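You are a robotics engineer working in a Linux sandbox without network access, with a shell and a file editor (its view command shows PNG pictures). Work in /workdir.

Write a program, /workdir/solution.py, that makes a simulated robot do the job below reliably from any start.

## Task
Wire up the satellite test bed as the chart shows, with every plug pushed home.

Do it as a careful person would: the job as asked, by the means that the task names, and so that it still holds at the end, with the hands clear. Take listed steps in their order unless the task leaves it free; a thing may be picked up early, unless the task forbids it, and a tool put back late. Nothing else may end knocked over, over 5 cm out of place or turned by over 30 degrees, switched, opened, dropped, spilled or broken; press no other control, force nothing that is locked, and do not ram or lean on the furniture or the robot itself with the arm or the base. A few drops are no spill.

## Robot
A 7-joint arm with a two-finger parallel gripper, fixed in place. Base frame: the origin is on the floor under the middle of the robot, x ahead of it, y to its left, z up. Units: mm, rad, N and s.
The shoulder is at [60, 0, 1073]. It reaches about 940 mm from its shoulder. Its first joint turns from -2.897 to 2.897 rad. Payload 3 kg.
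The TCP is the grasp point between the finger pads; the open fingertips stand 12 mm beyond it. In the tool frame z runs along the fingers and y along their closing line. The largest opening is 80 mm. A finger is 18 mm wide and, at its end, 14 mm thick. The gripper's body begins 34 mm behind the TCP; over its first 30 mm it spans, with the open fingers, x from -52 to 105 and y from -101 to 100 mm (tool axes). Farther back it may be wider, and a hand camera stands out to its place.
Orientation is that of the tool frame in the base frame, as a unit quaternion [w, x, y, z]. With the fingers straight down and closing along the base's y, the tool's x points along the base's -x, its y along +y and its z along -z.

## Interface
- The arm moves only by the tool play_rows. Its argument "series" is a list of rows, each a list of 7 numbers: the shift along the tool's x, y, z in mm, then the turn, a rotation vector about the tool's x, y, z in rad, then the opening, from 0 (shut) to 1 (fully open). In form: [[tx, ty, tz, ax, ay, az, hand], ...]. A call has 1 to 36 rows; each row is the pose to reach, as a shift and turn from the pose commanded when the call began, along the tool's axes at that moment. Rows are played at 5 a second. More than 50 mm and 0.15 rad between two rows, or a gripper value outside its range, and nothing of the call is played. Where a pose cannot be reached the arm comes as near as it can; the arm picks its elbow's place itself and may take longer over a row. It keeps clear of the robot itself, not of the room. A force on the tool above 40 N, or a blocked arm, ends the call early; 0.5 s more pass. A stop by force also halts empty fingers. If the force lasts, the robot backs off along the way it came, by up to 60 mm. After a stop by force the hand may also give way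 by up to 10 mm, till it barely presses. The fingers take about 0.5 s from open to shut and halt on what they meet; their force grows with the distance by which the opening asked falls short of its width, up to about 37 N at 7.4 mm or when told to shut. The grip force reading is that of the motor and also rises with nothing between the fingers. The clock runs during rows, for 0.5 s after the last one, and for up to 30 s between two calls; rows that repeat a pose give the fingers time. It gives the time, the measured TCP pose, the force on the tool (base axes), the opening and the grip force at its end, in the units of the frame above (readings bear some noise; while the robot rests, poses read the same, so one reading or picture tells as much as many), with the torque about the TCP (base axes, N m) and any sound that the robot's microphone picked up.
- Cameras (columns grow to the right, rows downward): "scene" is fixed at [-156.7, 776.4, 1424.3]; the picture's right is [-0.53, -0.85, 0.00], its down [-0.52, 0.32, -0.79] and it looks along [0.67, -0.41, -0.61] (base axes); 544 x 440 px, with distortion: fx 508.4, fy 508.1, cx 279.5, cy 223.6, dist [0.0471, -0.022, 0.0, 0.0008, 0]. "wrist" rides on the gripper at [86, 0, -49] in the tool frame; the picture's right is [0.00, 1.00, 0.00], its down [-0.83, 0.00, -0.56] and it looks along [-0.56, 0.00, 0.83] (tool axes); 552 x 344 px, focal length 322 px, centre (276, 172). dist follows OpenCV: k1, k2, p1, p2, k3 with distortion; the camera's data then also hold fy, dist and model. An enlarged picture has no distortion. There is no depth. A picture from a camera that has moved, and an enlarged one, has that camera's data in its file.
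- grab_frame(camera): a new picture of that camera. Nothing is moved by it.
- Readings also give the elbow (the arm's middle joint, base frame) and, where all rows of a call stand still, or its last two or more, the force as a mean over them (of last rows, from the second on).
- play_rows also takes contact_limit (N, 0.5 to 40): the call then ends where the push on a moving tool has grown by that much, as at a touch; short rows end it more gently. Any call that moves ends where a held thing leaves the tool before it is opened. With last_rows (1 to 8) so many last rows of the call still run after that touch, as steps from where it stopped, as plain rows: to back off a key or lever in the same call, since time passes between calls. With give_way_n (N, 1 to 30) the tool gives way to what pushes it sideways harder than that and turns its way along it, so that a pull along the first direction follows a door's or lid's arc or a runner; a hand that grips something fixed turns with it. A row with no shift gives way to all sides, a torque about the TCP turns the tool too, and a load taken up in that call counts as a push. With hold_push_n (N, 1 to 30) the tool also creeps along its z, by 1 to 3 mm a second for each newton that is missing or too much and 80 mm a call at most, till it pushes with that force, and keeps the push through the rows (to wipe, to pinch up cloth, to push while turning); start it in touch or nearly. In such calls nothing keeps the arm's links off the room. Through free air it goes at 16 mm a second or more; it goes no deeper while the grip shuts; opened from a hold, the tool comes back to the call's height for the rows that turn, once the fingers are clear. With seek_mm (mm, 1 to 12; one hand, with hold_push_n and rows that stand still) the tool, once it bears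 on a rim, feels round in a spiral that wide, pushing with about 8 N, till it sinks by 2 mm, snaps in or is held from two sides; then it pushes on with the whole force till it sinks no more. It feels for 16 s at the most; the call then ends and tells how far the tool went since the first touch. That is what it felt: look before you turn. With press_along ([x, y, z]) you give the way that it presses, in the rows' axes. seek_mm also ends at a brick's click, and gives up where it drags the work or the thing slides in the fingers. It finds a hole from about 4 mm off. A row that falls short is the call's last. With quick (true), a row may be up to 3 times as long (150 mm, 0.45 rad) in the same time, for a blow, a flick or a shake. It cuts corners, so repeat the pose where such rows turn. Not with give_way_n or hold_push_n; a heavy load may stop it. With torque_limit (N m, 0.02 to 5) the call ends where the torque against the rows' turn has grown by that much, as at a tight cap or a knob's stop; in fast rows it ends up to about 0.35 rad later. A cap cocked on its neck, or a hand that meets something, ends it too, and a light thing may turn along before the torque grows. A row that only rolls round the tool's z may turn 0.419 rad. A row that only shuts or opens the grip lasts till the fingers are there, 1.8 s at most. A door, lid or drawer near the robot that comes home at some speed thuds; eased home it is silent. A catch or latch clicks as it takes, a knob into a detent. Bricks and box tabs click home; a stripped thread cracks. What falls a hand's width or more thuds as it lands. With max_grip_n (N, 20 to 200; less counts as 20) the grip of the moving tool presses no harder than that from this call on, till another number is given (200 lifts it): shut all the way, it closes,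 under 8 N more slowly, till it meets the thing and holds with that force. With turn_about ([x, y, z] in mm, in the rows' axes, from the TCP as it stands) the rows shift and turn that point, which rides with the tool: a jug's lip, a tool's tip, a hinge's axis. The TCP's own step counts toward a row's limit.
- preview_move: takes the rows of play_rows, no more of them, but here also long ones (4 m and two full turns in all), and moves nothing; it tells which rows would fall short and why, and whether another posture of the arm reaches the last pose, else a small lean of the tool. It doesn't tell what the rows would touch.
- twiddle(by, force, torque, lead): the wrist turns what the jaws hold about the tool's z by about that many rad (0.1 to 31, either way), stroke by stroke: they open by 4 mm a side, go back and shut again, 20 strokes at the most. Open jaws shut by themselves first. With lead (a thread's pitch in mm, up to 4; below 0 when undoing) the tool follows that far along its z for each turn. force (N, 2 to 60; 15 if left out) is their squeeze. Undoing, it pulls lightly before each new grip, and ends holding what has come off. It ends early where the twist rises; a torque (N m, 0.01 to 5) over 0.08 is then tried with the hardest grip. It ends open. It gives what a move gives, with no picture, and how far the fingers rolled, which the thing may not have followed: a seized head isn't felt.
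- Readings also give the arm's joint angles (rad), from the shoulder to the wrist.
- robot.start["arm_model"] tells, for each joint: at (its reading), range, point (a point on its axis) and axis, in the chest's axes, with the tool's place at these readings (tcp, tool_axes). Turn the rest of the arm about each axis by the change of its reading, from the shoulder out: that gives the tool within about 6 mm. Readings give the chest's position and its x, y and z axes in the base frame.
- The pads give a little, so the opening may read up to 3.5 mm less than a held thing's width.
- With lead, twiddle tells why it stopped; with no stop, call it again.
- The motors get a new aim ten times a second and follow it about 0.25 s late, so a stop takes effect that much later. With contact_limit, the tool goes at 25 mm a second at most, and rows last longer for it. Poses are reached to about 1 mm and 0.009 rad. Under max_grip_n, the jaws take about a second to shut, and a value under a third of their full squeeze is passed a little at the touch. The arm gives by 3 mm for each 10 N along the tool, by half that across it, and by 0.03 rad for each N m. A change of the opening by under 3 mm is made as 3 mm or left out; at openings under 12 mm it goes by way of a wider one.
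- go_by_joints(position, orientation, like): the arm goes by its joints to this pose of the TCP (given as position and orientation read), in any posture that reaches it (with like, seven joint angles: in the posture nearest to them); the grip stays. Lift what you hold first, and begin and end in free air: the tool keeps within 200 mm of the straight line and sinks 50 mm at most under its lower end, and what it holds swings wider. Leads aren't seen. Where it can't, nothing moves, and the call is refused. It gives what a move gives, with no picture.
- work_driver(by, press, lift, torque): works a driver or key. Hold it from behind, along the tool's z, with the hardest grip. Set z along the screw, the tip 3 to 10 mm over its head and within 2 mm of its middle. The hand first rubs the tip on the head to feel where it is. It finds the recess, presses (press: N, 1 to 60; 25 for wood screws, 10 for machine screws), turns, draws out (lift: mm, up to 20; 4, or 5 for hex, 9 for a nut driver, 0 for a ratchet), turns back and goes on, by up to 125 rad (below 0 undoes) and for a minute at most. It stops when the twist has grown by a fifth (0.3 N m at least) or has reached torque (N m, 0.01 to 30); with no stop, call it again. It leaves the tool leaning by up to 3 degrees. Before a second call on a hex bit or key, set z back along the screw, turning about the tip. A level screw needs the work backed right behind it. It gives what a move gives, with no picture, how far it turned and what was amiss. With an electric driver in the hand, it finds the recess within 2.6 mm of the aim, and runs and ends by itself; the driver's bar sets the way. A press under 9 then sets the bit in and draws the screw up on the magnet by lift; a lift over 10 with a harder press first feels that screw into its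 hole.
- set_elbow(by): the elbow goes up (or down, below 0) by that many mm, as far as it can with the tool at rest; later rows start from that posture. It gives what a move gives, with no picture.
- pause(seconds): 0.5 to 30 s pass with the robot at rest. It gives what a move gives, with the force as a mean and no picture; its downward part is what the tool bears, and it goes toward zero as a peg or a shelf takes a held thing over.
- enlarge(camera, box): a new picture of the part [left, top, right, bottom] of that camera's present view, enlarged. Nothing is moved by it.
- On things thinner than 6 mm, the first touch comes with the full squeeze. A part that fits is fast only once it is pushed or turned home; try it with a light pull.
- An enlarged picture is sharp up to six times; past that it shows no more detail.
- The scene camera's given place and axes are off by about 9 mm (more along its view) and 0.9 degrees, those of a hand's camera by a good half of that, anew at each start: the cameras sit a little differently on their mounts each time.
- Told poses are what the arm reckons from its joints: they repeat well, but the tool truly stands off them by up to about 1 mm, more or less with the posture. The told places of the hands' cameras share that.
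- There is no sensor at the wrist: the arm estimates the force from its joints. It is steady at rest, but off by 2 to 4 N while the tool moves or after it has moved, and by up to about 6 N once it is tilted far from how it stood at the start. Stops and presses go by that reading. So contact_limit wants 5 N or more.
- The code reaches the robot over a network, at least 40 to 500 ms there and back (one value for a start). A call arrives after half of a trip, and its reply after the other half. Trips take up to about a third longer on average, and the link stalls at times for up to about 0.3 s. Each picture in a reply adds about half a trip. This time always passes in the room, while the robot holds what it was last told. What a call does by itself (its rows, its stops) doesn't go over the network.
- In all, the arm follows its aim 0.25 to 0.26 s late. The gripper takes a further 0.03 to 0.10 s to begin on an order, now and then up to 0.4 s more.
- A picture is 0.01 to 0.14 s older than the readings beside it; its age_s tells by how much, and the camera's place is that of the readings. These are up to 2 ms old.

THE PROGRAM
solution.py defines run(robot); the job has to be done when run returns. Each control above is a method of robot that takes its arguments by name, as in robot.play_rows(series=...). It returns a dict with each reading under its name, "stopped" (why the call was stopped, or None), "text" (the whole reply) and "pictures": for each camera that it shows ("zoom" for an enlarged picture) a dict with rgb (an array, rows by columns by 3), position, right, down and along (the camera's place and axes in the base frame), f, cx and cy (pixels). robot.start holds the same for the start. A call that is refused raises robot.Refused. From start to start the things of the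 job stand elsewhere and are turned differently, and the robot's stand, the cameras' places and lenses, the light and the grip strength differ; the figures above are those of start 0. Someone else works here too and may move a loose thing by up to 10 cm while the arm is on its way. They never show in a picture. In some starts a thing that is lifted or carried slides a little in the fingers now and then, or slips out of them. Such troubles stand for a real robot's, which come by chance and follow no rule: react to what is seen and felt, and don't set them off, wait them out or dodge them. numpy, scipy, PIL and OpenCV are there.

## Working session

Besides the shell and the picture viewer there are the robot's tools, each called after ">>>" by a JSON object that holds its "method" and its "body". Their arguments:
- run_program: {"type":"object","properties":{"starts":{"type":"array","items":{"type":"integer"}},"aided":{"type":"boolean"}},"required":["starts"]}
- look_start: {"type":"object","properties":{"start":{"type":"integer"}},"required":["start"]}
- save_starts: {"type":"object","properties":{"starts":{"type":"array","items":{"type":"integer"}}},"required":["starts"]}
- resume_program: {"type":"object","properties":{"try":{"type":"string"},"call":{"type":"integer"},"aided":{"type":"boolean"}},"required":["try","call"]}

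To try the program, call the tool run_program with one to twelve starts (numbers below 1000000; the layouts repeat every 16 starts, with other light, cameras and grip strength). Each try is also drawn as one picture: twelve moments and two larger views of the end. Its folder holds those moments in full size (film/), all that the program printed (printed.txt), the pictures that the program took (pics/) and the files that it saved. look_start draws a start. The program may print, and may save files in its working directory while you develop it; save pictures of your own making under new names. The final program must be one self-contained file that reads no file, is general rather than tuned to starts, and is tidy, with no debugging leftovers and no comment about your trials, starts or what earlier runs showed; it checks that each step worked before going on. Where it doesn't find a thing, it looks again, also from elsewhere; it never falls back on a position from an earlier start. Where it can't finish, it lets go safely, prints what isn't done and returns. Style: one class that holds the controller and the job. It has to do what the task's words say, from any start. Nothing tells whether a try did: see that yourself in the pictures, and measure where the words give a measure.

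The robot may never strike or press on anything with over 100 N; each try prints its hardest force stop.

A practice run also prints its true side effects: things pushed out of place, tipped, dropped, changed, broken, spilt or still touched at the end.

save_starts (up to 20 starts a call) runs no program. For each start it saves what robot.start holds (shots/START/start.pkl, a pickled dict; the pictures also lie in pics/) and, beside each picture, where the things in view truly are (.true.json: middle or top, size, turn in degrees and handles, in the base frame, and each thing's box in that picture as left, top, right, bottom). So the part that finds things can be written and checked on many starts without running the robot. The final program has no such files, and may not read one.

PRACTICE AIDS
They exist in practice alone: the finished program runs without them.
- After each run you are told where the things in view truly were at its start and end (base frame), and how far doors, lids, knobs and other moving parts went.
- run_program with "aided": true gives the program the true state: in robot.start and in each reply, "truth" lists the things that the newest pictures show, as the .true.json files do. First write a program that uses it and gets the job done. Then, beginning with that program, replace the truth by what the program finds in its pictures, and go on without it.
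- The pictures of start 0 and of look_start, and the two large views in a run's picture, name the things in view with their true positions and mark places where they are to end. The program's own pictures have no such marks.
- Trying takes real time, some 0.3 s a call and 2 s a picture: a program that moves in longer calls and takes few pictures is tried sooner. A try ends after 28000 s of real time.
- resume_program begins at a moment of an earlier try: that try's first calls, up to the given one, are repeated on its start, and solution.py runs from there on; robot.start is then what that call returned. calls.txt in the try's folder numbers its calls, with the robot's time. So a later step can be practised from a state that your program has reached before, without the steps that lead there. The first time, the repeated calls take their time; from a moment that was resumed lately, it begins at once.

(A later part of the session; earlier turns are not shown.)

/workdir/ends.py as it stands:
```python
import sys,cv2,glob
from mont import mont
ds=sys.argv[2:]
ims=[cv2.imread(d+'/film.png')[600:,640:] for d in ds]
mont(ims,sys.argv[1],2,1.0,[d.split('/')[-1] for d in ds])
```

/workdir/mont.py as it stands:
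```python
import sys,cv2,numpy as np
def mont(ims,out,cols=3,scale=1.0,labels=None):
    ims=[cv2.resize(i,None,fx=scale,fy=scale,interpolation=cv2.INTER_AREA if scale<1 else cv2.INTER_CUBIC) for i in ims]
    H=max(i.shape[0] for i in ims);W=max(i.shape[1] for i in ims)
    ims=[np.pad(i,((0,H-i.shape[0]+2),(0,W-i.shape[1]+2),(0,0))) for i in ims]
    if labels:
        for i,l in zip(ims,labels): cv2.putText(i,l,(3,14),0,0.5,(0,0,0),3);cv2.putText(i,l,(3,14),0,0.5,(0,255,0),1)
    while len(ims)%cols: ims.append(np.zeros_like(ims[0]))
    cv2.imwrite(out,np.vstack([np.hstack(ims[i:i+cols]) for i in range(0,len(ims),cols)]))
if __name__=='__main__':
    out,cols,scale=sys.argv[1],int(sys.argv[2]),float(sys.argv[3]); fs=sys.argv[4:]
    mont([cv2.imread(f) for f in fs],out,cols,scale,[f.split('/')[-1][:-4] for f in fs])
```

View /tmp/e.png

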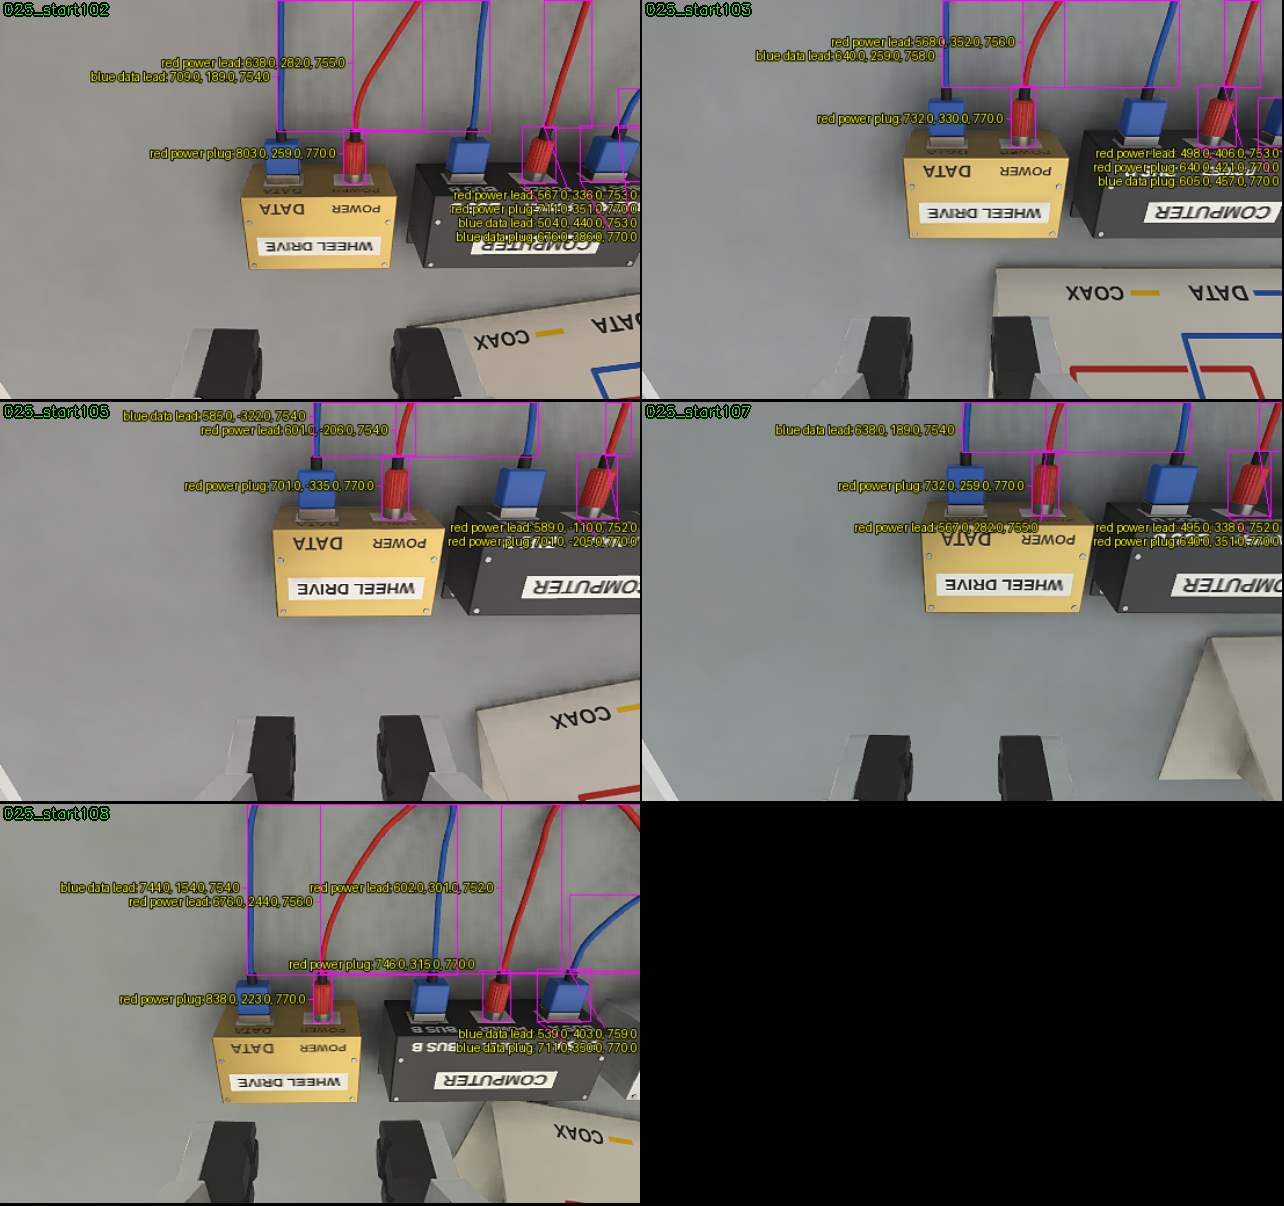

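>>> {"method": "run_program", "body": {"starts": [111,100,104,109,113,106]}}

```text
start 111: the program ran to its end; ended at 1461 s after 764 calls; force stops 0; side effects: none; picture: runs/026_start111/film.png
truly, at the start (base frame, mm): yellow coax lead middle [298.0, 435.0, 744.0]; yellow coax plug middle [309.0, 559.0, 747.0], turned -18.0 degrees; yellow coax plug middle [365.0, 539.0, 747.0], turned -19.0 degrees; red power lead middle [132.0, 577.0, 743.0]; red power plug middle [219.0, 661.0, 747.0], turned -60.0 degrees; red power plug middle [249.0, 609.0, 747.0], turned -60.0 degrees; red power lead middle [485.0, 314.0, 743.0]; red power plug middle [554.0, 414.0, 747.0], turned -49.0 degrees; red power plug middle [593.0, 369.0, 747.0], turned -49.0 degrees; red power lead middle [578.0, 240.0, 743.0]; red power plug middle [667.0, 322.0, 747.0], turned -62.0 degrees; red power plug middle [695.0, 269.0, 747.0], turned -62.0 degrees; blue data lead middle [340.0, 538.0, 743.0]; blue data plug middle [442.0, 604.0, 747.0], turned -72.0 degrees; blue data plug middle [461.0, 547.0, 747.0], turned -72.0 degrees; blue data lead middle [656.0, 79.0, 743.0]
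truly, at the end (base frame, mm): yellow coax lead middle [280.0, 687.0, 758.0]; yellow coax plug middle [327.0, 737.0, 770.0], turned -44.0 degrees; yellow coax plug middle [380.0, 684.0, 770.0], turned -46.0 degrees; red power lead middle [383.0, 603.0, 767.0]; red power plug middle [449.0, 612.0, 770.0], turned -45.0 degrees; red power plug middle [509.0, 553.0, 770.0], turned -48.0 degrees; red power lead middle [530.0, 374.0, 752.0]; red power plug middle [545.0, 517.0, 770.0], turned -45.0 degrees; red power plug middle [676.0, 386.0, 770.0], turned -45.0 degrees; red power lead middle [602.0, 318.0, 754.0]; red power plug middle [580.0, 481.0, 770.0], turned -45.0 degrees; red power plug middle [768.0, 294.0, 770.0], turned -45.0 degrees; blue data lead middle [485.0, 499.0, 764.0]; blue data plug middle [639.0, 421.0, 770.0], turned -47.0 degrees; blue data plug middle [414.0, 647.0, 770.0], turned -43.0 degrees; blue data lead middle [674.0, 225.0, 754.0]
The test bed is wired as the chart shows, with every plug home.

start 100: the program ran to its end; ended at 1137 s after 671 calls; force stops 0; side effects: none; picture: runs/026_start100/film.png
truly, at the start (base frame, mm): yellow coax lead middle [519.0, 113.0, 744.0]; yellow coax plug middle [650.0, 142.0, 747.0], turned -87.0 degrees; yellow coax plug middle [628.0, 78.0, 747.0], turned -92.0 degrees; red power lead middle [615.0, 157.0, 743.0]; red power plug middle [734.0, 132.0, 747.0], turned -115.0 degrees; red power plug middle [707.0, 78.0, 747.0], turned -113.0 degrees; red power lead middle [609.0, -104.0, 745.0]; red power plug middle [728.0, -163.0, 747.0], turned -120.0 degrees; red power plug middle [675.0, -185.0, 747.0], turned -124.0 degrees; red power lead middle [613.0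, -284.0, 743.0]; red power plug middle [734.0, -276.0, 747.0], turned -100.0 degrees; red power plug middle [723.0, -335.0, 747.0], turned -100.0 degrees; blue data lead middle [607.0, -60.0, 743.0]; blue data plug middle [698.0, 19.0, 747.0], turned -65.0 degrees; blue data plug middle [724.0, -35.0, 747.0], turned -65.0 degrees; blue data lead middle [588.0, -464.0, 743.0]
truly, at the end (base frame, mm): yellow coax lead middle [663.0, 142.0, 756.0]; yellow coax plug middle [753.0, 240.0, 770.0], turned -89.0 degrees; yellow coax plug middle [753.0, 165.0, 770.0], turned -90.0 degrees; red power lead middle [674.0, 89.0, 757.0]; red power plug middle [751.0, 65.0, 770.0], turned -90.0 degrees; red power plug middle [751.0, -20.0, 770.0], turned -91.0 degrees; red power lead middle [650.0, -252.0, 755.0]; red power plug middle [751.0, -120.0, 770.0], turned -90.0 degrees; red power plug middle [750.0, -385.0, 769.0], turned -90.0 degrees; red power lead middle [639.0, -167.0, 752.0]; red power plug middle [751.0, -70.0, 770.0], turned -90.0 degrees; red power plug middle [751.0, -255.0, 770.0], turned -90.0 degrees; blue data lead middle [668.0, -39.0, 761.0]; blue data plug middle [750.0, 115.0, 770.0], turned -90.0 degrees; blue data plug middle [750.0, -205.0, 770.0], turned -90.0 degrees; blue data lead middle [635.0, -368.0, 752.0]
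The test bed is wired as the chart shows, with every plug home.

start 104: the program ran to its end; ended at 1475 s after 727 calls; force stops 0; side effects: none; picture: runs/026_start104/film.png
truly, at the start (base frame, mm): yellow coax lead middle [270.0, 596.0, 743.0]; yellow coax plug middle [364.0, 676.0, 747.0], turned -64.0 degrees; yellow coax plug middle [390.0, 623.0, 747.0], turned -64.0 degrees; red power lead middle [160.0, 598.0, 744.0]; red power plug middle [208.0, 711.0, 747.0], turned -35.0 degrees; red power plug middle [249.0, 675.0, 747.0], turned -35.0 degrees; red power lead middle [531.0, 348.0, 744.0]; red power plug middle [562.0, 465.0, 747.0], turned -29.0 degrees; red power plug middle [613.0, 436.0, 747.0], turned -29.0 degrees; red power lead middle [521.0, 282.0, 743.0]; red power plug middle [607.0, 367.0, 747.0], turned -60.0 degrees; red power plug middle [637.0, 315.0, 747.0], turned -60.0 degrees; blue data lead middle [366.0, 407.0, 743.0]; blue data plug middle [402.0, 523.0, 747.0], turned -32.0 degrees; blue data plug middle [453.0, 491.0, 747.0], turned -32.0 degrees; blue data lead middle [586.0, 145.0, 743.0]
truly, at the end (base frame, mm): yellow coax lead middle [238.0, 660.0, 754.0]; yellow coax plug middle [292.0, 773.0, 770.0], turned -44.0 degrees; yellow coax plug middle [345.0, 720.0, 770.0], turned -45.0 degrees; red power lead middle [364.0, 533.0, 753.0]; red power plug middle [414.0, 647.0, 770.0], turned -45.0 degrees; red power plug middle [474.0, 587.0, 770.0], turned -45.0 degrees; red power lead middle [495.0, 409.0, 751.0]; red power plug middle [510.0, 552.0, 770.0], turned -45.0 degrees; red power plug middle [640.0, 421.0, 770.0], turned -45.0 degrees; red power lead middle [561.0, 364.0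, 753.0]; red power plug middle [545.0, 517.0, 770.0], turned -45.0 degrees; red power plug middle [731.0, 330.0, 770.0], turned -48.0 degrees; blue data lead middle [432.0, 510.0, 755.0]; blue data plug middle [379.0, 682.0, 770.0], turned -44.0 degrees; blue data plug middle [605.0, 456.0, 770.0], turned -46.0 degrees; blue data lead middle [642.0, 256.0, 753.0]
The test bed is wired as the chart shows, with every plug home.

start 109: the program ran to its end; ended at 969 s after 550 calls; force stops 0; side effects: none; picture: runs/026_start109/film.png
truly, at the start (base frame, mm): yellow coax lead middle [339.0, 398.0, 743.0]; yellow coax plug middle [412.0, 498.0, 747.0], turned -50.0 degrees; yellow coax plug middle [450.0, 452.0, 747.0], turned -50.0 degrees; red power lead middle [259.0, 518.0, 743.0]; red power plug middle [342.0, 607.0, 747.0], turned -57.0 degrees; red power plug middle [374.0, 557.0, 747.0], turned -57.0 degrees; red power lead middle [490.0, 179.0, 743.0]; red power plug middle [537.0, 293.0, 747.0], turned -36.0 degrees; red power plug middle [585.0, 254.0, 747.0], turned -38.0 degrees; red power lead middle [477.0, 93.0, 741.0]; red power plug middle [524.0, 202.0, 747.0], turned -40.0 degrees; red power plug middle [572.0, 168.0, 747.0], turned -37.0 degrees; blue data lead middle [509.0, 286.0, 744.0]; blue data plug middle [597.0, 368.0, 747.0], turned -60.0 degrees; blue data plug middle [626.0, 315.0, 747.0], turned -60.0 degrees; blue data lead middle [691.0, -42.0, 743.0]
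truly, at the end (base frame, mm): yellow coax lead middle [290.0, 595.0, 758.0]; yellow coax plug middle [363.0, 631.0, 770.0], turned -45.0 degrees; yellow coax plug middle [416.0, 579.0, 770.0], turned -45.0 degrees; red power lead middle [434.0, 392.0, 752.0]; red power plug middle [485.0, 506.0, 770.0], turned -45.0 degrees; red power plug middle [545.0, 446.0, 770.0], turned -45.0 degrees; red power lead middle [637.0, 211.0, 757.0]; red power plug middle [616.0, 375.0, 770.0], turned -45.0 degrees; red power plug middle [803.0, 188.0, 770.0], turned -46.0 degrees; red power lead middle [570.0, 263.0, 753.0]; red power plug middle [580.0, 411.0, 770.0], turned -45.0 degrees; red power plug middle [711.0, 280.0, 770.0], turned -45.0 degrees; blue data lead middle [502.0, 369.0, 758.0]; blue data plug middle [449.0, 541.0, 770.0], turned -45.0 degrees; blue data plug middle [676.0, 315.0, 770.0], turned -45.0 degrees; blue data lead middle [712.0, 116.0, 753.0]
The test bed is wired as the chart shows, with every plug home.

start 113: the program ran to its end; ended at 1117 s after 531 calls; force stops 0; side effects: none; picture: runs/026_start113/film.png
truly, at the start (base frame, mm): yellow coax lead middle [248.0, 579.0, 743.0]; yellow coax plug middle [328.0, 673.0, 747.0], turned -54.0 degrees; yellow coax plug middle [363.0, 625.0, 747.0], turned -54.0 degrees; red power lead middle [146.0, 654.0, 743.0]; red power plug middle [236.0, 735.0, 747.0], turned -63.0 degrees; red power plug middle [264.0, 681.0, 747.0], turned -63.0 degrees; red power lead middle [512.0, 339.0, 743.0]; red power plug middle [545.0, 456.0, 747.0], turned -30.0 degrees; red power plug middle [597.0, 426.0, 747.0], turned -30.0 degrees; red power lead middle [564.0, 235.0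, 744.0]; red power plug middle [592.0, 353.0, 747.0], turned -27.0 degrees; red power plug middle [644.0, 326.0, 747.0], turned -28.0 degrees; blue data lead middle [329.0, 419.0, 743.0]; blue data plug middle [404.0, 515.0, 747.0], turned -52.0 degrees; blue data plug middle [440.0, 467.0, 747.0], turned -52.0 degrees; blue data lead middle [634.0, 175.0, 744.0]
truly, at the end (base frame, mm): yellow coax lead middle [234.0, 663.0, 754.0]; yellow coax plug middle [292.0, 773.0, 770.0], turned -45.0 degrees; yellow coax plug middle [345.0, 720.0, 770.0], turned -45.0 degrees; red power lead middle [364.0, 533.0, 753.0]; red power plug middle [414.0, 647.0, 770.0], turned -45.0 degrees; red power plug middle [474.0, 587.0, 770.0], turned -45.0 degrees; red power lead middle [496.0, 408.0, 752.0]; red power plug middle [510.0, 552.0, 770.0], turned -45.0 degrees; red power plug middle [640.0, 421.0, 770.0], turned -45.0 degrees; red power lead middle [566.0, 362.0, 754.0]; red power plug middle [545.0, 517.0, 770.0], turned -44.0 degrees; red power plug middle [732.0, 329.0, 770.0], turned -46.0 degrees; blue data lead middle [432.0, 509.0, 757.0]; blue data plug middle [379.0, 683.0, 770.0], turned -45.0 degrees; blue data plug middle [605.0, 456.0, 770.0], turned -46.0 degrees; blue data lead middle [633.0, 274.0, 753.0]
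The test bed is wired as the chart shows, with every plug home.

start 106: the program ran to its end; ended at 980 s after 553 calls; force stops 0; side effects: none; picture: runs/026_start106/film.png
truly, at the start (base frame, mm): yellow coax lead middle [116.0, 497.0, 744.0]; yellow coax plug middle [181.0, 602.0, 747.0], turned -46.0 degrees; yellow coax plug middle [223.0, 559.0, 747.0], turned -47.0 degrees; red power lead middle [111.0, 600.0, 743.0]; red power plug middle [131.0, 719.0, 747.0], turned -23.0 degrees; red power plug middle [186.0, 695.0, 747.0], turned -23.0 degrees; red power lead middle [328.0, 380.0, 743.0]; red power plug middle [423.0, 461.0, 747.0], turned -70.0 degrees; red power plug middle [443.0, 405.0, 747.0], turned -70.0 degrees; red power lead middle [392.0, 161.0, 743.0]; red power plug middle [414.0, 280.0, 747.0], turned -25.0 degrees; red power plug middle [468.0, 255.0, 747.0], turned -25.0 degrees; blue data lead middle [213.0, 419.0, 743.0]; blue data plug middle [308.0, 493.0, 747.0], turned -66.0 degrees; blue data plug middle [332.0, 439.0, 747.0], turned -66.0 degrees; blue data lead middle [547.0, 146.0, 743.0]
truly, at the end (base frame, mm): yellow coax lead middle [132.0, 624.0, 754.0]; yellow coax plug middle [186.0, 737.0, 770.0], turned -45.0 degrees; yellow coax plug middle [239.0, 684.0, 770.0], turned -45.0 degrees; red power lead middle [258.0, 498.0, 754.0]; red power plug middle [308.0, 612.0, 770.0], turned -45.0 degrees; red power plug middle [368.0, 552.0, 770.0], turned -45.0 degrees; red power lead middle [463.0, 315.0, 756.0]; red power plug middle [439.0, 481.0, 770.0], turned -45.0 degrees; red power plug middle [626.0, 294.0, 770.0], turned -45.0 degrees; red power lead middle [394.0, 369.0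, 752.0]; red power plug middle [404.0, 517.0, 770.0], turned -45.0 degrees; red power plug middle [534.0, 386.0, 770.0], turned -45.0 degrees; blue data lead middle [327.0, 474.0, 757.0]; blue data plug middle [272.0, 647.0, 770.0], turned -45.0 degrees; blue data plug middle [499.0, 421.0, 770.0], turned -45.0 degrees; blue data lead middle [532.0, 225.0, 753.0]
The test bed is wired as the chart shows, with every plug home.
```

```bash
cd /workdir; python ends.py /tmp/e.png runs/026_start1*; head -5 runs/026_start111/calls.txt | cut -c1-300; grep -ic "thud" runs/02[56]_*/calls.txt; cmp solution.py runs/026_start111/solution.py && echo same
```

```text
1 3.4 s play_rows
2 3.7 s grab_frame
3 7.9 s play_rows
4 8.2 s grab_frame
5 11.7 s play_rows
runs/025_start102/calls.txt:0
runs/025_start103/calls.txt:0
runs/025_start105/calls.txt:0
runs/025_start107/calls.txt:0
runs/025_start108/calls.txt:0
runs/025_start99/calls.txt:0
runs/026_start100/calls.txt:0
runs/026_start104/calls.txt:0
runs/026_start106/calls.txt:0
runs/026_start109/calls.txt:0
runs/026_start111/calls.txt:0
runs/026_start113/calls.txt:0
same
```

View /tmp/e.png

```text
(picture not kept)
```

```bash
cd /workdir && sed -n 1,480p solution.py
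```

```text
"""Wire up the satellite test bed as its chart shows.

The hand's camera finds the sockets, reads the chart and follows each cable.  The plugs then go in
one by one, with a new look at the bench before each; a plug that lies under a cable is first moved
into the open.  At the end each plug is checked, and pressed on if it stands out.

The job is done in the bed's frame: its origin lies on the bench under the middle of the row of
sockets, x points into the boxes, y to the left and z up.  A plug's frame has its origin in the
middle of the coloured body and x toward the pin.  Units are mm, rad and N.
"""
import functools
import itertools
from collections import Counter
from types import SimpleNamespace as Record

import cv2
import numpy as np
from scipy import ndimage
from scipy.optimize import least_squares
from scipy.spatial.transform import Rotation

X, Y, Z = np.eye(3)

# The test bed's front panel, from left to right.
SOCKET_KINDS = "yellow yellow blue red red red red blue red blue red blue".split()
SOCKET_PITCH = [0, 75, 50, 50, 85, 50, 50, 85, 50, 50, 80, 50]
SOCKETS = np.outer(sum(SOCKET_PITCH) / 2 - np.cumsum(SOCKET_PITCH), Y) + 30 * Z
BOX_HEIGHT = 55.0
ROW_END = 365.0
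GOLD_BOX_SPAN = 525.0

# The three kinds of lead: colour, the plug's width, its pin's length and the socket's hole.
KINDS = {
    "red": Record(hue=0, spread=22, saturation=0.40, width=14.0, pin=10.0, hole=(7.0, 7.0), flat=False),
    "blue": Record(hue=222, spread=25, saturation=0.36, width=24.0, pin=9.0, hole=(16.2, 6.4), flat=True),
    "yellow": Record(hue=48, spread=18, saturation=0.48, width=14.0, pin=14.0, hole=(5.0, 5.0), flat=False),
}
BODY = 12.0  # from a plug's origin to either end of its body
BOOT = 20.0  # from there to the end of its boot
COLLAR = 17.8  # and to the front of its collar, where the pin begins
REST = 7.0  # half a plug's height
BOOT_RADIUS = 3.55
BOOT_FOOT = np.array([-12.7, 0.0, 4.1])  # where the boot's top is seen to meet the body
CABLE_LENGTH = 403.0

SOFT_GRIP, FULL_GRIP = 20, 200  # limits on the fingers' squeeze
PUSH = 31.0  # N that drive a plug home
ARM_STIFFNESS = 3.0  # N for each mm that the arm is sent on against a stop


# ---------------------------------------------------------------- geometry

def attitude(yaw, pitch=0.0, roll=0.0):
    return Rotation.from_euler("ZYX", [yaw, pitch, roll]).as_matrix()


def facing(yaw, tilt=0.0):
    """The tool with its fingers down and its camera looking along yaw; tilt swings the fingers forward."""
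    return attitude(yaw, -tilt) @ np.diag([-1.0, 1.0, -1.0])


def wrap(angle):
    return (angle + np.pi) % (2 * np.pi) - np.pi


def length(vectors):
    return np.linalg.norm(vectors, axis=-1)


def direction(yaw):
    return np.stack([np.cos(yaw), np.sin(yaw), np.zeros_like(yaw)], -1)


def grid(xs, ys, zs):
    return np.stack(np.meshgrid(xs, ys, zs, indexing="ij"), -1).astype(float)


def pairings(items):
    """All ways to split the items into pairs."""
    if not items:
        yield []
    for k in range(1, len(items)):
        for rest in pairings(items[1:k] + items[k + 1:]):
            yield [(items[0], items[k])] + rest


# ---------------------------------------------------------------- pictures

def view_of(picture, mount=np.zeros(6), bed=np.zeros(4)):
    """A picture with its camera in the frame bed (x, y, z, yaw), set right by its mount (shift, turn)."""
    told = Rotation.from_matrix(np.column_stack([picture[k] for k in ("right", "down", "along")])).as_matrix()
    axes = attitude(bed[3])
    return Record(rgb=np.asarray(picture["rgb"]), size=np.array(np.shape(picture["rgb"])[1::-1]), f=picture["f"],
                  centre=np.array([picture["cx"], picture["cy"]]) - 0.5,
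                  p=(picture["position"] + told @ mount[:3] - bed[:3]) @ axes,
                  R=axes.T @ told @ Rotation.from_rotvec(mount[3:]).as_matrix())


def project(view, points):
    seen = (points - view.p) @ view.R
    return view.centre + view.f * seen[..., :2] / np.maximum(seen[..., 2:], 1.0)


def sample(view, image, points, outside=0.0):
    """The values that a one-channel image of this view has at the given points."""
    pixels = project(view, points)
    return ndimage.map_coordinates(image, [pixels[..., 1], pixels[..., 0]], output=np.float32, order=1, cval=outside)


def colour_cast(rgb):
    rgb = rgb.reshape(-1, 3) + 1.0
    return np.median(rgb / rgb.mean(1, keepdims=True), axis=0)


def to_hsv(rgb, cast):
    return cv2.split(cv2.cvtColor(cv2.GaussianBlur((rgb / cast).astype(np.float32), (0, 0), 0.6), cv2.COLOR_RGB2HSV))


def colour_mask(hsv, name, pale=0.0):
    """How surely each pixel has the colour of a kind of lead (0 to 1)."""
    (hue, saturation, value), kind = hsv, KINDS[name]
    return (np.clip((saturation * value - 14) / 12, 0, 1)
            * np.clip(0.5 + (kind.spread - abs((hue - kind.hue + 180) % 360 - 180)) / 10, 0, 1)
            * np.clip(0.5 + (saturation + pale - kind.saturation) / 0.2, 0, 1))


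def with_masks(view, cast):
    """Add to a view of the bench where it shows each lead's colour, any of them, and black."""
    hsv = to_hsv(view.rgb, cast)
    rows, columns = np.indices(view.rgb.shape[:2])
    rays = np.dstack([columns - view.centre[0], rows - view.centre[1], np.full(rows.shape, view.f)]) @ view.R.T
    on_boxes = rays[..., 0] * view.p[2] > rays[..., 2] * (view.p[0] + 3)
    view.masks = {name: colour_mask(hsv, name, -0.22 * on_boxes * (name == "yellow")) for name in KINDS}
    view.coloured = np.max(list(view.masks.values()), axis=0)
    bench = ndimage.median_filter(hsv[2][::16, ::16], 13)
    brightness = hsv[2] / (cv2.resize(bench, rows.shape[::-1]) + 1)
    view.black = np.clip((0.75 - brightness) / 0.3, 0, 1) * (1 - view.coloured)
    return view


# ---------------------------------------------------------------- the bed

def rough_bed(view):
    """The bed's frame, roughly, from its two gold boxes; None if the view doesn't show them."""
    hue, saturation, value = to_hsv(view.rgb, colour_cast(view.rgb))
    gold = ((hue > 30) & (hue < 58) & (saturation > 0.3) & (value > 40)).astype(np.uint8)
    gold = ndimage.binary_fill_holes(cv2.morphologyEx(gold, cv2.MORPH_CLOSE, np.ones((7, 7))))
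    gold = cv2.morphologyEx(gold.astype(np.uint8), cv2.MORPH_OPEN, np.ones((9, 9)))
    count, _, stats, middles = cv2.connectedComponentsWithStats(gold)
    best, bed = 1800.0, None
    for pair in map(list, itertools.combinations(range(1, count), 2)):
        rays = np.c_[(middles[pair] - view.centre) / view.f, [1, 1]] @ view.R.T
        if rays[:, 2].max() > -0.1:
            continue
        rays /= -rays[:, 2:]
        rays *= GOLD_BOX_SPAN / length(rays[0] - rays[1])
        areas = stats[pair, cv2.CC_STAT_AREA] * (rays @ view.R[:, 2] / view.f) ** 2
        middle = view.p + rays.mean(0)
        if best < areas.min() and areas.max() < 22000 and 400 < length(middle[:2]) < 1100 and 500 < middle[2] < 1000:
            inward = np.cross(Z, rays[0] - rays[1])
            inward *= np.sign(inward @ middle)
            yaw = np.arctan2(inward[1], inward[0])
            best, bed = areas.min(), np.r_[middle + attitude(yaw) @ [-20, 50, -30], yaw]
    return bed


def plate_template(kind):
    """A socket's dark hole in its light plate, at two pixels to the millimetre."""
    y, z = np.meshgrid(np.arange(-101.5, 102) / 8, np.arange(-61.5, 62) / 8)
    width, height = kind.hole
    hole = (abs(y) < width / 2) & (abs(z) < height / 2) if kind.flat else np.hypot(y, z) < width / 2
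    plate = cv2.resize(1 - hole.astype(np.float32), None, fx=0.25, fy=0.25, interpolation=cv2.INTER_AREA)
    return cv2.GaussianBlur(plate, (0, 0), 1.2)


def find_sockets(view):
    """The numbers of the sockets that a view shows, and their pixels."""
    face = grid([0], np.arange(-480, 480, 0.5), np.arange(-60, 120, 0.5))[0].swapaxes(0, 1)
    grey = sample(view, view.rgb.mean(2) + 1, face)
    scores = np.array([np.pad(cv2.matchTemplate(grey, plate_template(kind), cv2.TM_CCOEFF_NORMED), [[15], [25]])
                       for kind in KINDS.values()])
    best = scores.max(0) * (ndimage.minimum_filter(grey, (33, 53), mode="constant") > 0)
    holes, flat = [], []
    for i, j in np.argwhere((best == ndimage.maximum_filter(best, 40)) & (best > 0.8)):
        k = scores[:, i, j].argmax()
        across, upward = ((a - c) / (2 * (a - 2 * b + c)) for a, b, c in
                          (scores[k, i, j - 1:j + 2], scores[k, i - 1:i + 2, j]))
        holes.append(face[i, j] + (across * Y + upward * Z) / 2)
        flat.append(list(KINDS.values())[k].flat)
    if len(holes) < 3:
        return [], []
    holes = np.array(holes)
    alike = np.equal.outer(flat, [KINDS[name].flat for name in SOCKET_KINDS])
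    scale, shift = grid(np.arange(0.75, 1.3, 0.01), np.arange(-120, 120, 2), [0]).reshape(-1, 3).T[:2]
    rows = shift[:, None] + np.outer(scale, SOCKETS[:, 1])
    misses = np.where(alike, abs(holes[:, 1, None] - rows[:, None]), 99.0)
    miss = misses[np.argmax(np.maximum(0, 1 - (misses.min(2) / 12) ** 2).sum(1) - abs(shift) / 400)]
    matched = miss.min(1) < 10
    return miss.argmin(1)[matched], project(view, holes[matched])


def adjust_bed(sightings, mount, bed):
    """The camera's mount and the bed's frame that best explain the sightings, and the error left in pixels."""
    def misfit(x):
        errors = [project(view_of(picture, x[:6], x[6:]), SOCKETS[numbers]) - pixels
                  for picture, numbers, pixels in sightings]
        return np.r_[np.concatenate(errors).ravel(), x[:3] / 25, x[3:6] / 0.04]

    scale = [1, 1, 1, 0.01, 0.01, 0.01, 1, 1, 1, 0.01]
    fit = least_squares(misfit, np.r_[mount, bed], x_scale=scale)
    fit = least_squares(misfit, fit.x, x_scale=scale, loss="soft_l1", f_scale=0.3)
    return fit.x[:6], fit.x[6:], np.mean(abs(fit.fun[:-6]))


# ---------------------------------------------------------------- the chart

def terminal_rows(rgb):
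    """Each straight row of black dots on white that has one dot for each socket, the bed's left first."""
    value = rgb.max(2).astype(np.float32)
    paper = cv2.morphologyEx(value, cv2.MORPH_CLOSE, np.ones((25, 25)))
    disc = cv2.getStructuringElement(cv2.MORPH_ELLIPSE, (7, 7))
    ink = cv2.morphologyEx((value < 0.5 * paper).astype(np.uint8), cv2.MORPH_OPEN, disc)
    _, _, stats, middles = cv2.connectedComponentsWithStats(ink)
    dots = middles[(stats[:, 2:4].max(1) < 26) & (stats[:, 4] > 0.6 * stats[:, 2] * stats[:, 3])]
    dots = dots[np.argsort(-dots[:, 0])]
    for first, last in itertools.combinations(dots, 2):
        span = length(last - first)
        way = (last - first) / span
        along, aside = (dots - first) @ way, (dots - first) @ [-way[1], way[0]]
        row = dots[(abs(aside) < 3) & (along > -1) & (along < span + 1)]
        if len(row) == len(SOCKETS):
            yield row


def read_chart(rgb, cast):
    """The pairs of sockets that the chart's coloured lines join; None if it can't be read."""
    masks = {name: colour_mask(to_hsv(rgb, cast), name, pale=0.08) for name in KINDS}

    def inked(name, pixels):
        return ndimage.map_coordinates(masks[name], [pixels[..., 1], pixels[..., 0]], order=1) > 0.4

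    def corner(name, dot, outward, pitch):
        ways = direction(outward + np.arange(-0.9, 0.9, 0.01))[:, None, :2]
        rays = dot + ways * np.arange(0.4 * pitch, 8 * pitch)[:, None]
        blank = ~np.any([inked(other, rays) for other in KINDS], axis=0)
        ended = np.cumsum(ndimage.minimum_filter1d(blank, int(pitch / 4), axis=1, mode="constant"), axis=1) > 0
        line = inked(name, rays) & ~ended
        best = line.sum(1).argmax()
        return rays[best, np.flatnonzero(line[best])[-3]] if line[best].sum() > 0.3 * pitch else None

    for row in terminal_rows(rgb):
        pitch = length(row[-1] - row[0]) / len(row)
        outward = np.arctan2(*(row[-1] - row[0])[::-1]) + np.pi / 2
        corners = [corner(name, dot, outward, pitch) for name, dot in zip(SOCKET_KINDS, row)]
        if any(c is None for c in corners):
            continue
        drawn = {(i, j): inked(SOCKET_KINDS[i], np.linspace(corners[i], corners[j], 100)).mean()
                 for i, j in itertools.combinations(range(len(row)), 2)}
        links = []
        for name in KINDS:
            sockets = [k for k, kind in enumerate(SOCKET_KINDS) if kind == name]
            links += max(pairings(sockets), key=lambda pairs: min(drawn[pair] for pair in pairs))
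        if min(drawn[link] for link in links) > 0.65:
            return links
    return None


# ---------------------------------------------------------------- plugs and cables

def new_plug(name, p, R, socket=None):
    return Record(name=name, p=p, R=R, socket=socket)


def seated_plug(socket):
    return new_plug(SOCKET_KINDS[socket], SOCKETS[socket] - COLLAR * X, np.eye(3), socket)


def socket_holding(plug):
    """The socket that a plug's pin sticks in, if any."""
    for socket, gap in enumerate(SOCKETS - plug.p - (COLLAR + KINDS[plug.name].pin) * plug.R[:, 0]):
        if gap[0] < -1 and length(gap[1:]) < 5:
            return socket
    return None


def heading(plug):
    return np.arctan2(plug.R[1, 0], plug.R[0, 0])


def lean(plug):
    """How far a plug is rolled off its flat side."""
    return np.arctan(plug.R[2, 1] / plug.R[2, 2])


def plug_scores(views, name, places, turns, half):
    """How much the views look like a plug of this half width with its boot and cable, for each place and turn."""
    body = grid([-9, -4.5, 0, 4.5, 9], [2.5 - half, 0, half - 2.5], [0]).reshape(-1, 3)
    round_it = np.array([[x, side * y, 0] for side in (-1, 1) for x, y in
                         [(-18, 7), (-8, half + 5), (0, half + 5), (8, half + 5), (17, half), (22, 3)]])
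    boot = grid([-17.5, -16, -14.5], [-1.5, 1.5], [2]).reshape(-1, 3)
    cable = grid([-22, -25, -28], [0], [-0.5]).reshape(-1, 3)
    body, round_it, boot, cable = (places[:, None, None] + part @ turns.swapaxes(1, 2)
                                   for part in (body, round_it, boot, cable))
    filled = score = 0
    for view in views:
        own = view.masks[name]
        filled += sample(view, (own + view.coloured) / 2, body).mean(-1) / len(views)
        score += (0.4 * sample(view, view.black, boot).mean(-1) + 0.15 * sample(view, own, cable).mean(-1)
                  - 0.4 * sample(view, own, round_it).mean(-1)) / len(views)
    return score + filled - 2 * np.maximum(0, 0.75 - filled)


def find_plugs(views, name, places):
    """What may be plugs of a kind at any of the given places, each with its score, the surest first."""
    round_each = places[:, None] + grid([-4, 0, 4], [-4, 0, 4], [0]).reshape(-1, 3)
    shown = np.array([sample(view, view.masks[name], round_each).mean(-1) for view in views])
    places = places[(shown.mean(0) > 0.45) & (shown.min(0) > 0.2)]
    turns = np.array([attitude(yaw) for yaw in np.arange(-np.pi, np.pi, np.pi / 24)])
    half = KINDS[name].width / 2
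    scores = np.max([plug_scores(views, name, places, turns, seen) - 0.1 * (seen < half) for seen in {half, REST}], 0)
    found, boots = [], places[:, None] - 16 * turns[:, :, 0]
    while scores.size and scores.max() > 0.6:
        k, turn = np.unravel_index(scores.argmax(), scores.shape)
        found.append((scores.max(), new_plug(name, places[k], turns[turn])))
        scores[(abs((places - places[k]) @ turns[turn]) < [26, half + 6, 40]).all(1)] = 0
        scores[length(boots - boots[k, turn]) < 7] = 0
    return found


def body_corners(name):
    """The corners of a plug's coloured body."""
    turn = np.arange(0, 2 * np.pi, np.pi / 10) + np.pi / 20
    ring = np.c_[0 * turn, np.cos(turn), np.sin(turn)]
    if KINDS[name].flat:
        core = np.sign(ring) * [0, 10.5, 5.5]
        profile = [(-12, 0.2), (-11.3, 1.35), (-10.5, 1.5), (11.3, 1.45), (12, 0.2)]
    else:
        core = 0
        profile = [(-12, 5.2), (-9.8, 6.9), (11, 6.9), (12, 6.2)]
    return np.vstack([core + radius * ring + x * X for x, radius in profile])


def cover(view, mask, plug):
    """The share of a plug's body that falls on a mask of this view."""
    return sample(view, mask, plug.p + 0.8 * body_corners(plug.name) @ plug.R.T).mean()


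def outline(view, plug, reach):
    """Points of the plug's body on its outline in a view, the outline's normals, and where it is seen along them."""
    corners = body_corners(plug.name)
    pixels = project(view, plug.p + corners @ plug.R.T)
    hull = cv2.convexHull(pixels.astype(np.float32), returnPoints=False)[:, 0]
    edges = np.roll(pixels[hull], -1, 0) - pixels[hull]
    run = np.r_[0, np.cumsum(length(edges))]
    part, edge = np.modf(np.interp(np.arange(0.5, 100) * run[-1] / 100, run, np.arange(len(run))))
    edge = edge.astype(int)
    points = corners[hull[edge]] + part[:, None] * (np.roll(corners[hull], -1, 0) - corners[hull])[edge]
    normals = (edges[:, ::-1] * [1, -1] / length(edges)[:, None])[edge]
    steps = np.linspace(-reach, reach, 41) * view.f / length(plug.p - view.p)
    lines = project(view, plug.p + points @ plug.R.T)[:, None] + steps[:, None] * normals[:, None]
    own, coloured = (ndimage.map_coordinates(mask, [lines[..., 1], lines[..., 0]], order=1, cval=1.0)
                     for mask in (view.masks[plug.name], view.coloured))
    clear = (own[:, :3].min(1) > 0.6) & (coloured[:, -3:].max(1) < 0.4) & ((coloured - own).max(1) < 0.4)
    crossing = lines[np.arange(len(lines)), np.argmax(own < 0.5, axis=1)]
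    return points[clear], normals[clear], (crossing * normals).sum(1)[clear]


def fit_plug(views, plug):
    """The plug, moved so that its outline fits all views, and the share of the outline that does."""
    inertia = [0.1, 0.1, 0.1, 1, 1, 1 if KINDS[plug.name].flat else 1e3, 1]
    for reach in (5.0, 4.0, 3.0, 2.0, 1.5):
        outlines = [outline(view, plug, reach) for view in views]
        start = np.r_[plug.p, Rotation.from_matrix(plug.R).as_euler("ZYX"), 0.0]

        def misfit(x):
            errors = [(project(view, x[:3] + points @ attitude(*x[3:6]).T) * normals).sum(1) + x[6] - seen
                      for view, (points, normals, seen) in zip(views, outlines)]
            return np.r_[np.concatenate(errors), (x - start) * inertia]

        fit = least_squares(misfit, start, x_scale=[1, 1, 1, 0.05, 0.05, 0.05, 1], loss="cauchy", f_scale=reach / 2)
        plug = new_plug(plug.name, fit.x[:3], attitude(*fit.x[3:6]), plug.socket)
    return plug, np.sum(abs(fit.fun[:-7]) < 1.5) / (100 * len(views))


def silhouette(view, plug):
    """A mask of where a view shows a plug's body and collar, with a margin."""
    corners = body_corners(plug.name)
    corners += np.sign(corners) * [5, 1.5, 1.5] + 3 * X
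    hull = cv2.convexHull(np.int32(project(view, plug.p + corners @ plug.R.T).round()))
    return cv2.fillConvexPoly(np.zeros(view.rgb.shape[:2], np.float32), hull, 1.0)


def cable_points(views, plug):
    """Points on the cables round a plug, but for the stretch that leaves its own boot."""
    local = grid(np.arange(-64, 65, 2), np.arange(-40, 41, 2), np.arange(-4, 56, 1.5))
    space = plug.p * [1, 1, 0] + local @ attitude(heading(plug)).T
    x, y, z = np.moveaxis((space - plug.p) @ plug.R, -1, 0)
    own = np.all([sample(view, silhouette(view, plug), space) > 0 for view in views], axis=0)
    own |= (x < 0) & (abs(y) < 5) & (z < 5)
    found = []
    for name in KINDS:
        ridge = np.ones(space.shape[:3])
        for view in views:
            blurred = cv2.GaussianBlur(view.masks[name], (0, 0), 1.3 * view.f / length(plug.p - view.p))
            seen = sample(view, blurred, space, outside=0.7)
            ridge *= seen * (seen > 0.5)
        ridge[own & (name == plug.name)] = 0
        found.append(space[(ridge > 0.5) & (ridge == ndimage.maximum_filter1d(ridge, 7, axis=2)) & (space[..., 2] > 0)])
    return np.vstack(found)


def black_edge(view, plug, start, way, across, span):
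    """The first step from the plug's colour to black along a line in the plug's frame; nan if there is none."""
    steps = np.arange(0, span, 0.05)
    band = start + np.outer(steps, way)[:, None] + np.outer(np.linspace(-0.6, 0.6, 13), across)
    band = plug.p + np.nan_to_num(band) @ plug.R.T
    chroma = sample(view, cv2.GaussianBlur(np.ptp(view.rgb, axis=2).astype(np.float32), (0, 0), 1.0), band).mean(1)
    coloured = np.maximum.accumulate(chroma * (sample(view, view.masks[plug.name], band).mean(1) > 0.5))
    black = np.flatnonzero(chroma < 0.3 * coloured)
    if not len(black):
        return np.full(3, np.nan)
    fall = np.maximum(1e-6, -np.gradient(chroma)) ** 2 * (abs(steps - steps[black[0]]) < 0.5)
    return start + np.average(steps, weights=fall) * way


def boot_place(view, plug):
    """Where the foot of a held plug's black boot is seen, in the plug's supposed frame; None if it isn't."""
    aside = 0.0
    for _ in range(2):
        foot = black_edge(view, plug, np.array([-BODY, aside, 10]), -Z, Y, 11)
        left, right = (black_edge(view, plug, foot - (BOOT_RADIUS - 0.3) * Z + side * 5.8 * Y, -side * Y, Z, 5)[1]
                       for side in (1, -1))
        aside = (left + right) / 2
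    if not 0.85 < (left - right) / (2 * BOOT_RADIUS) < 1.2:
        return None
    eye = (view.p - plug.p) @ plug.R
    return eye + ([-BODY, aside, foot[2]] - eye) * 2 * BOOT_RADIUS / (left - right)


def trace(view, plug, others):
    """Follow the cable from a plug; for each other plug, how badly it would do as the far end, and the way there."""
    def root(end):
        rays = end.p - np.outer([BOOT, BOOT + 6], end.R[:, 0]) - view.p
        near, far = view.p + rays * (4 - view.p[2]) / rays[:, 2:]
        return near, np.arctan2(*(far - near)[1::-1])

    support = np.maximum(view.masks[plug.name], 0.6 * np.maximum(view.coloured, view.black))
    support = np.minimum(1, 1.2 * cv2.GaussianBlur(support, (0, 0), 1.0))
    step, bends = 6.0, np.array([-0.6, -0.4, -0.25, -0.14, -0.06, 0, 0.06, 0.14, 0.25, 0.4, 0.6])
    goals = [root(other) for other in others]
    at, way = (np.array([start]) for start in root(plug))
    cost, paths, best = np.zeros(1), at[:, None], [(60.0, None)] * len(others)
    for run in np.arange(step, CABLE_LENGTH + 60, step):
        way = np.add.outer(way, bends).ravel()
        at = np.repeat(at, len(bends), 0) + step * direction(way)
        seen = sample(view, support, np.array([at, at - step / 2 * direction(way)]), outside=0.6).mean(0)
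        cost = np.add.outer(cost, 3 * bends ** 2).ravel() + 1.5 * (1 - seen)
        order = np.argsort(cost)
        cells = np.c_[at[:, :2] / 1.5, wrap(way) / 0.15].round() @ [1e6, 1e2, 1]
        keep = order[np.sort(np.unique(cells[order], return_index=True)[1])[:700]]
        at, way, cost = at[keep], way[keep], cost[keep]
        paths = np.concatenate([paths[keep // len(bends)], at[:, None]], axis=1)
        for k, (goal, leaving) in enumerate(goals):
            arrival = (cost + (length(at - goal) / 6) ** 2 + (wrap(way - leaving - np.pi) / 0.6) ** 2
                       + ((run - CABLE_LENGTH) / 20) ** 2)
            if arrival.min() < best[k][0]:
                best[k] = arrival.min(), paths[arrival.argmin()]
    return best


# ---------------------------------------------------------------- planning

def at_odds(plug, mate, links, filled):
    """Whether a plug is seated so that its mate isn't and can't get where the chart wants it."""
    return plug.socket is not None and mate.socket != (links[plug.socket] if links[plug.socket] in filled else None)


def covered_plugs(found):
    """Stand-ins for plugs that no view showed: under the lying plug that was seen worst, of their kind if any."""
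    lying = [plug for plug in found if plug.socket is None][::-1]
```

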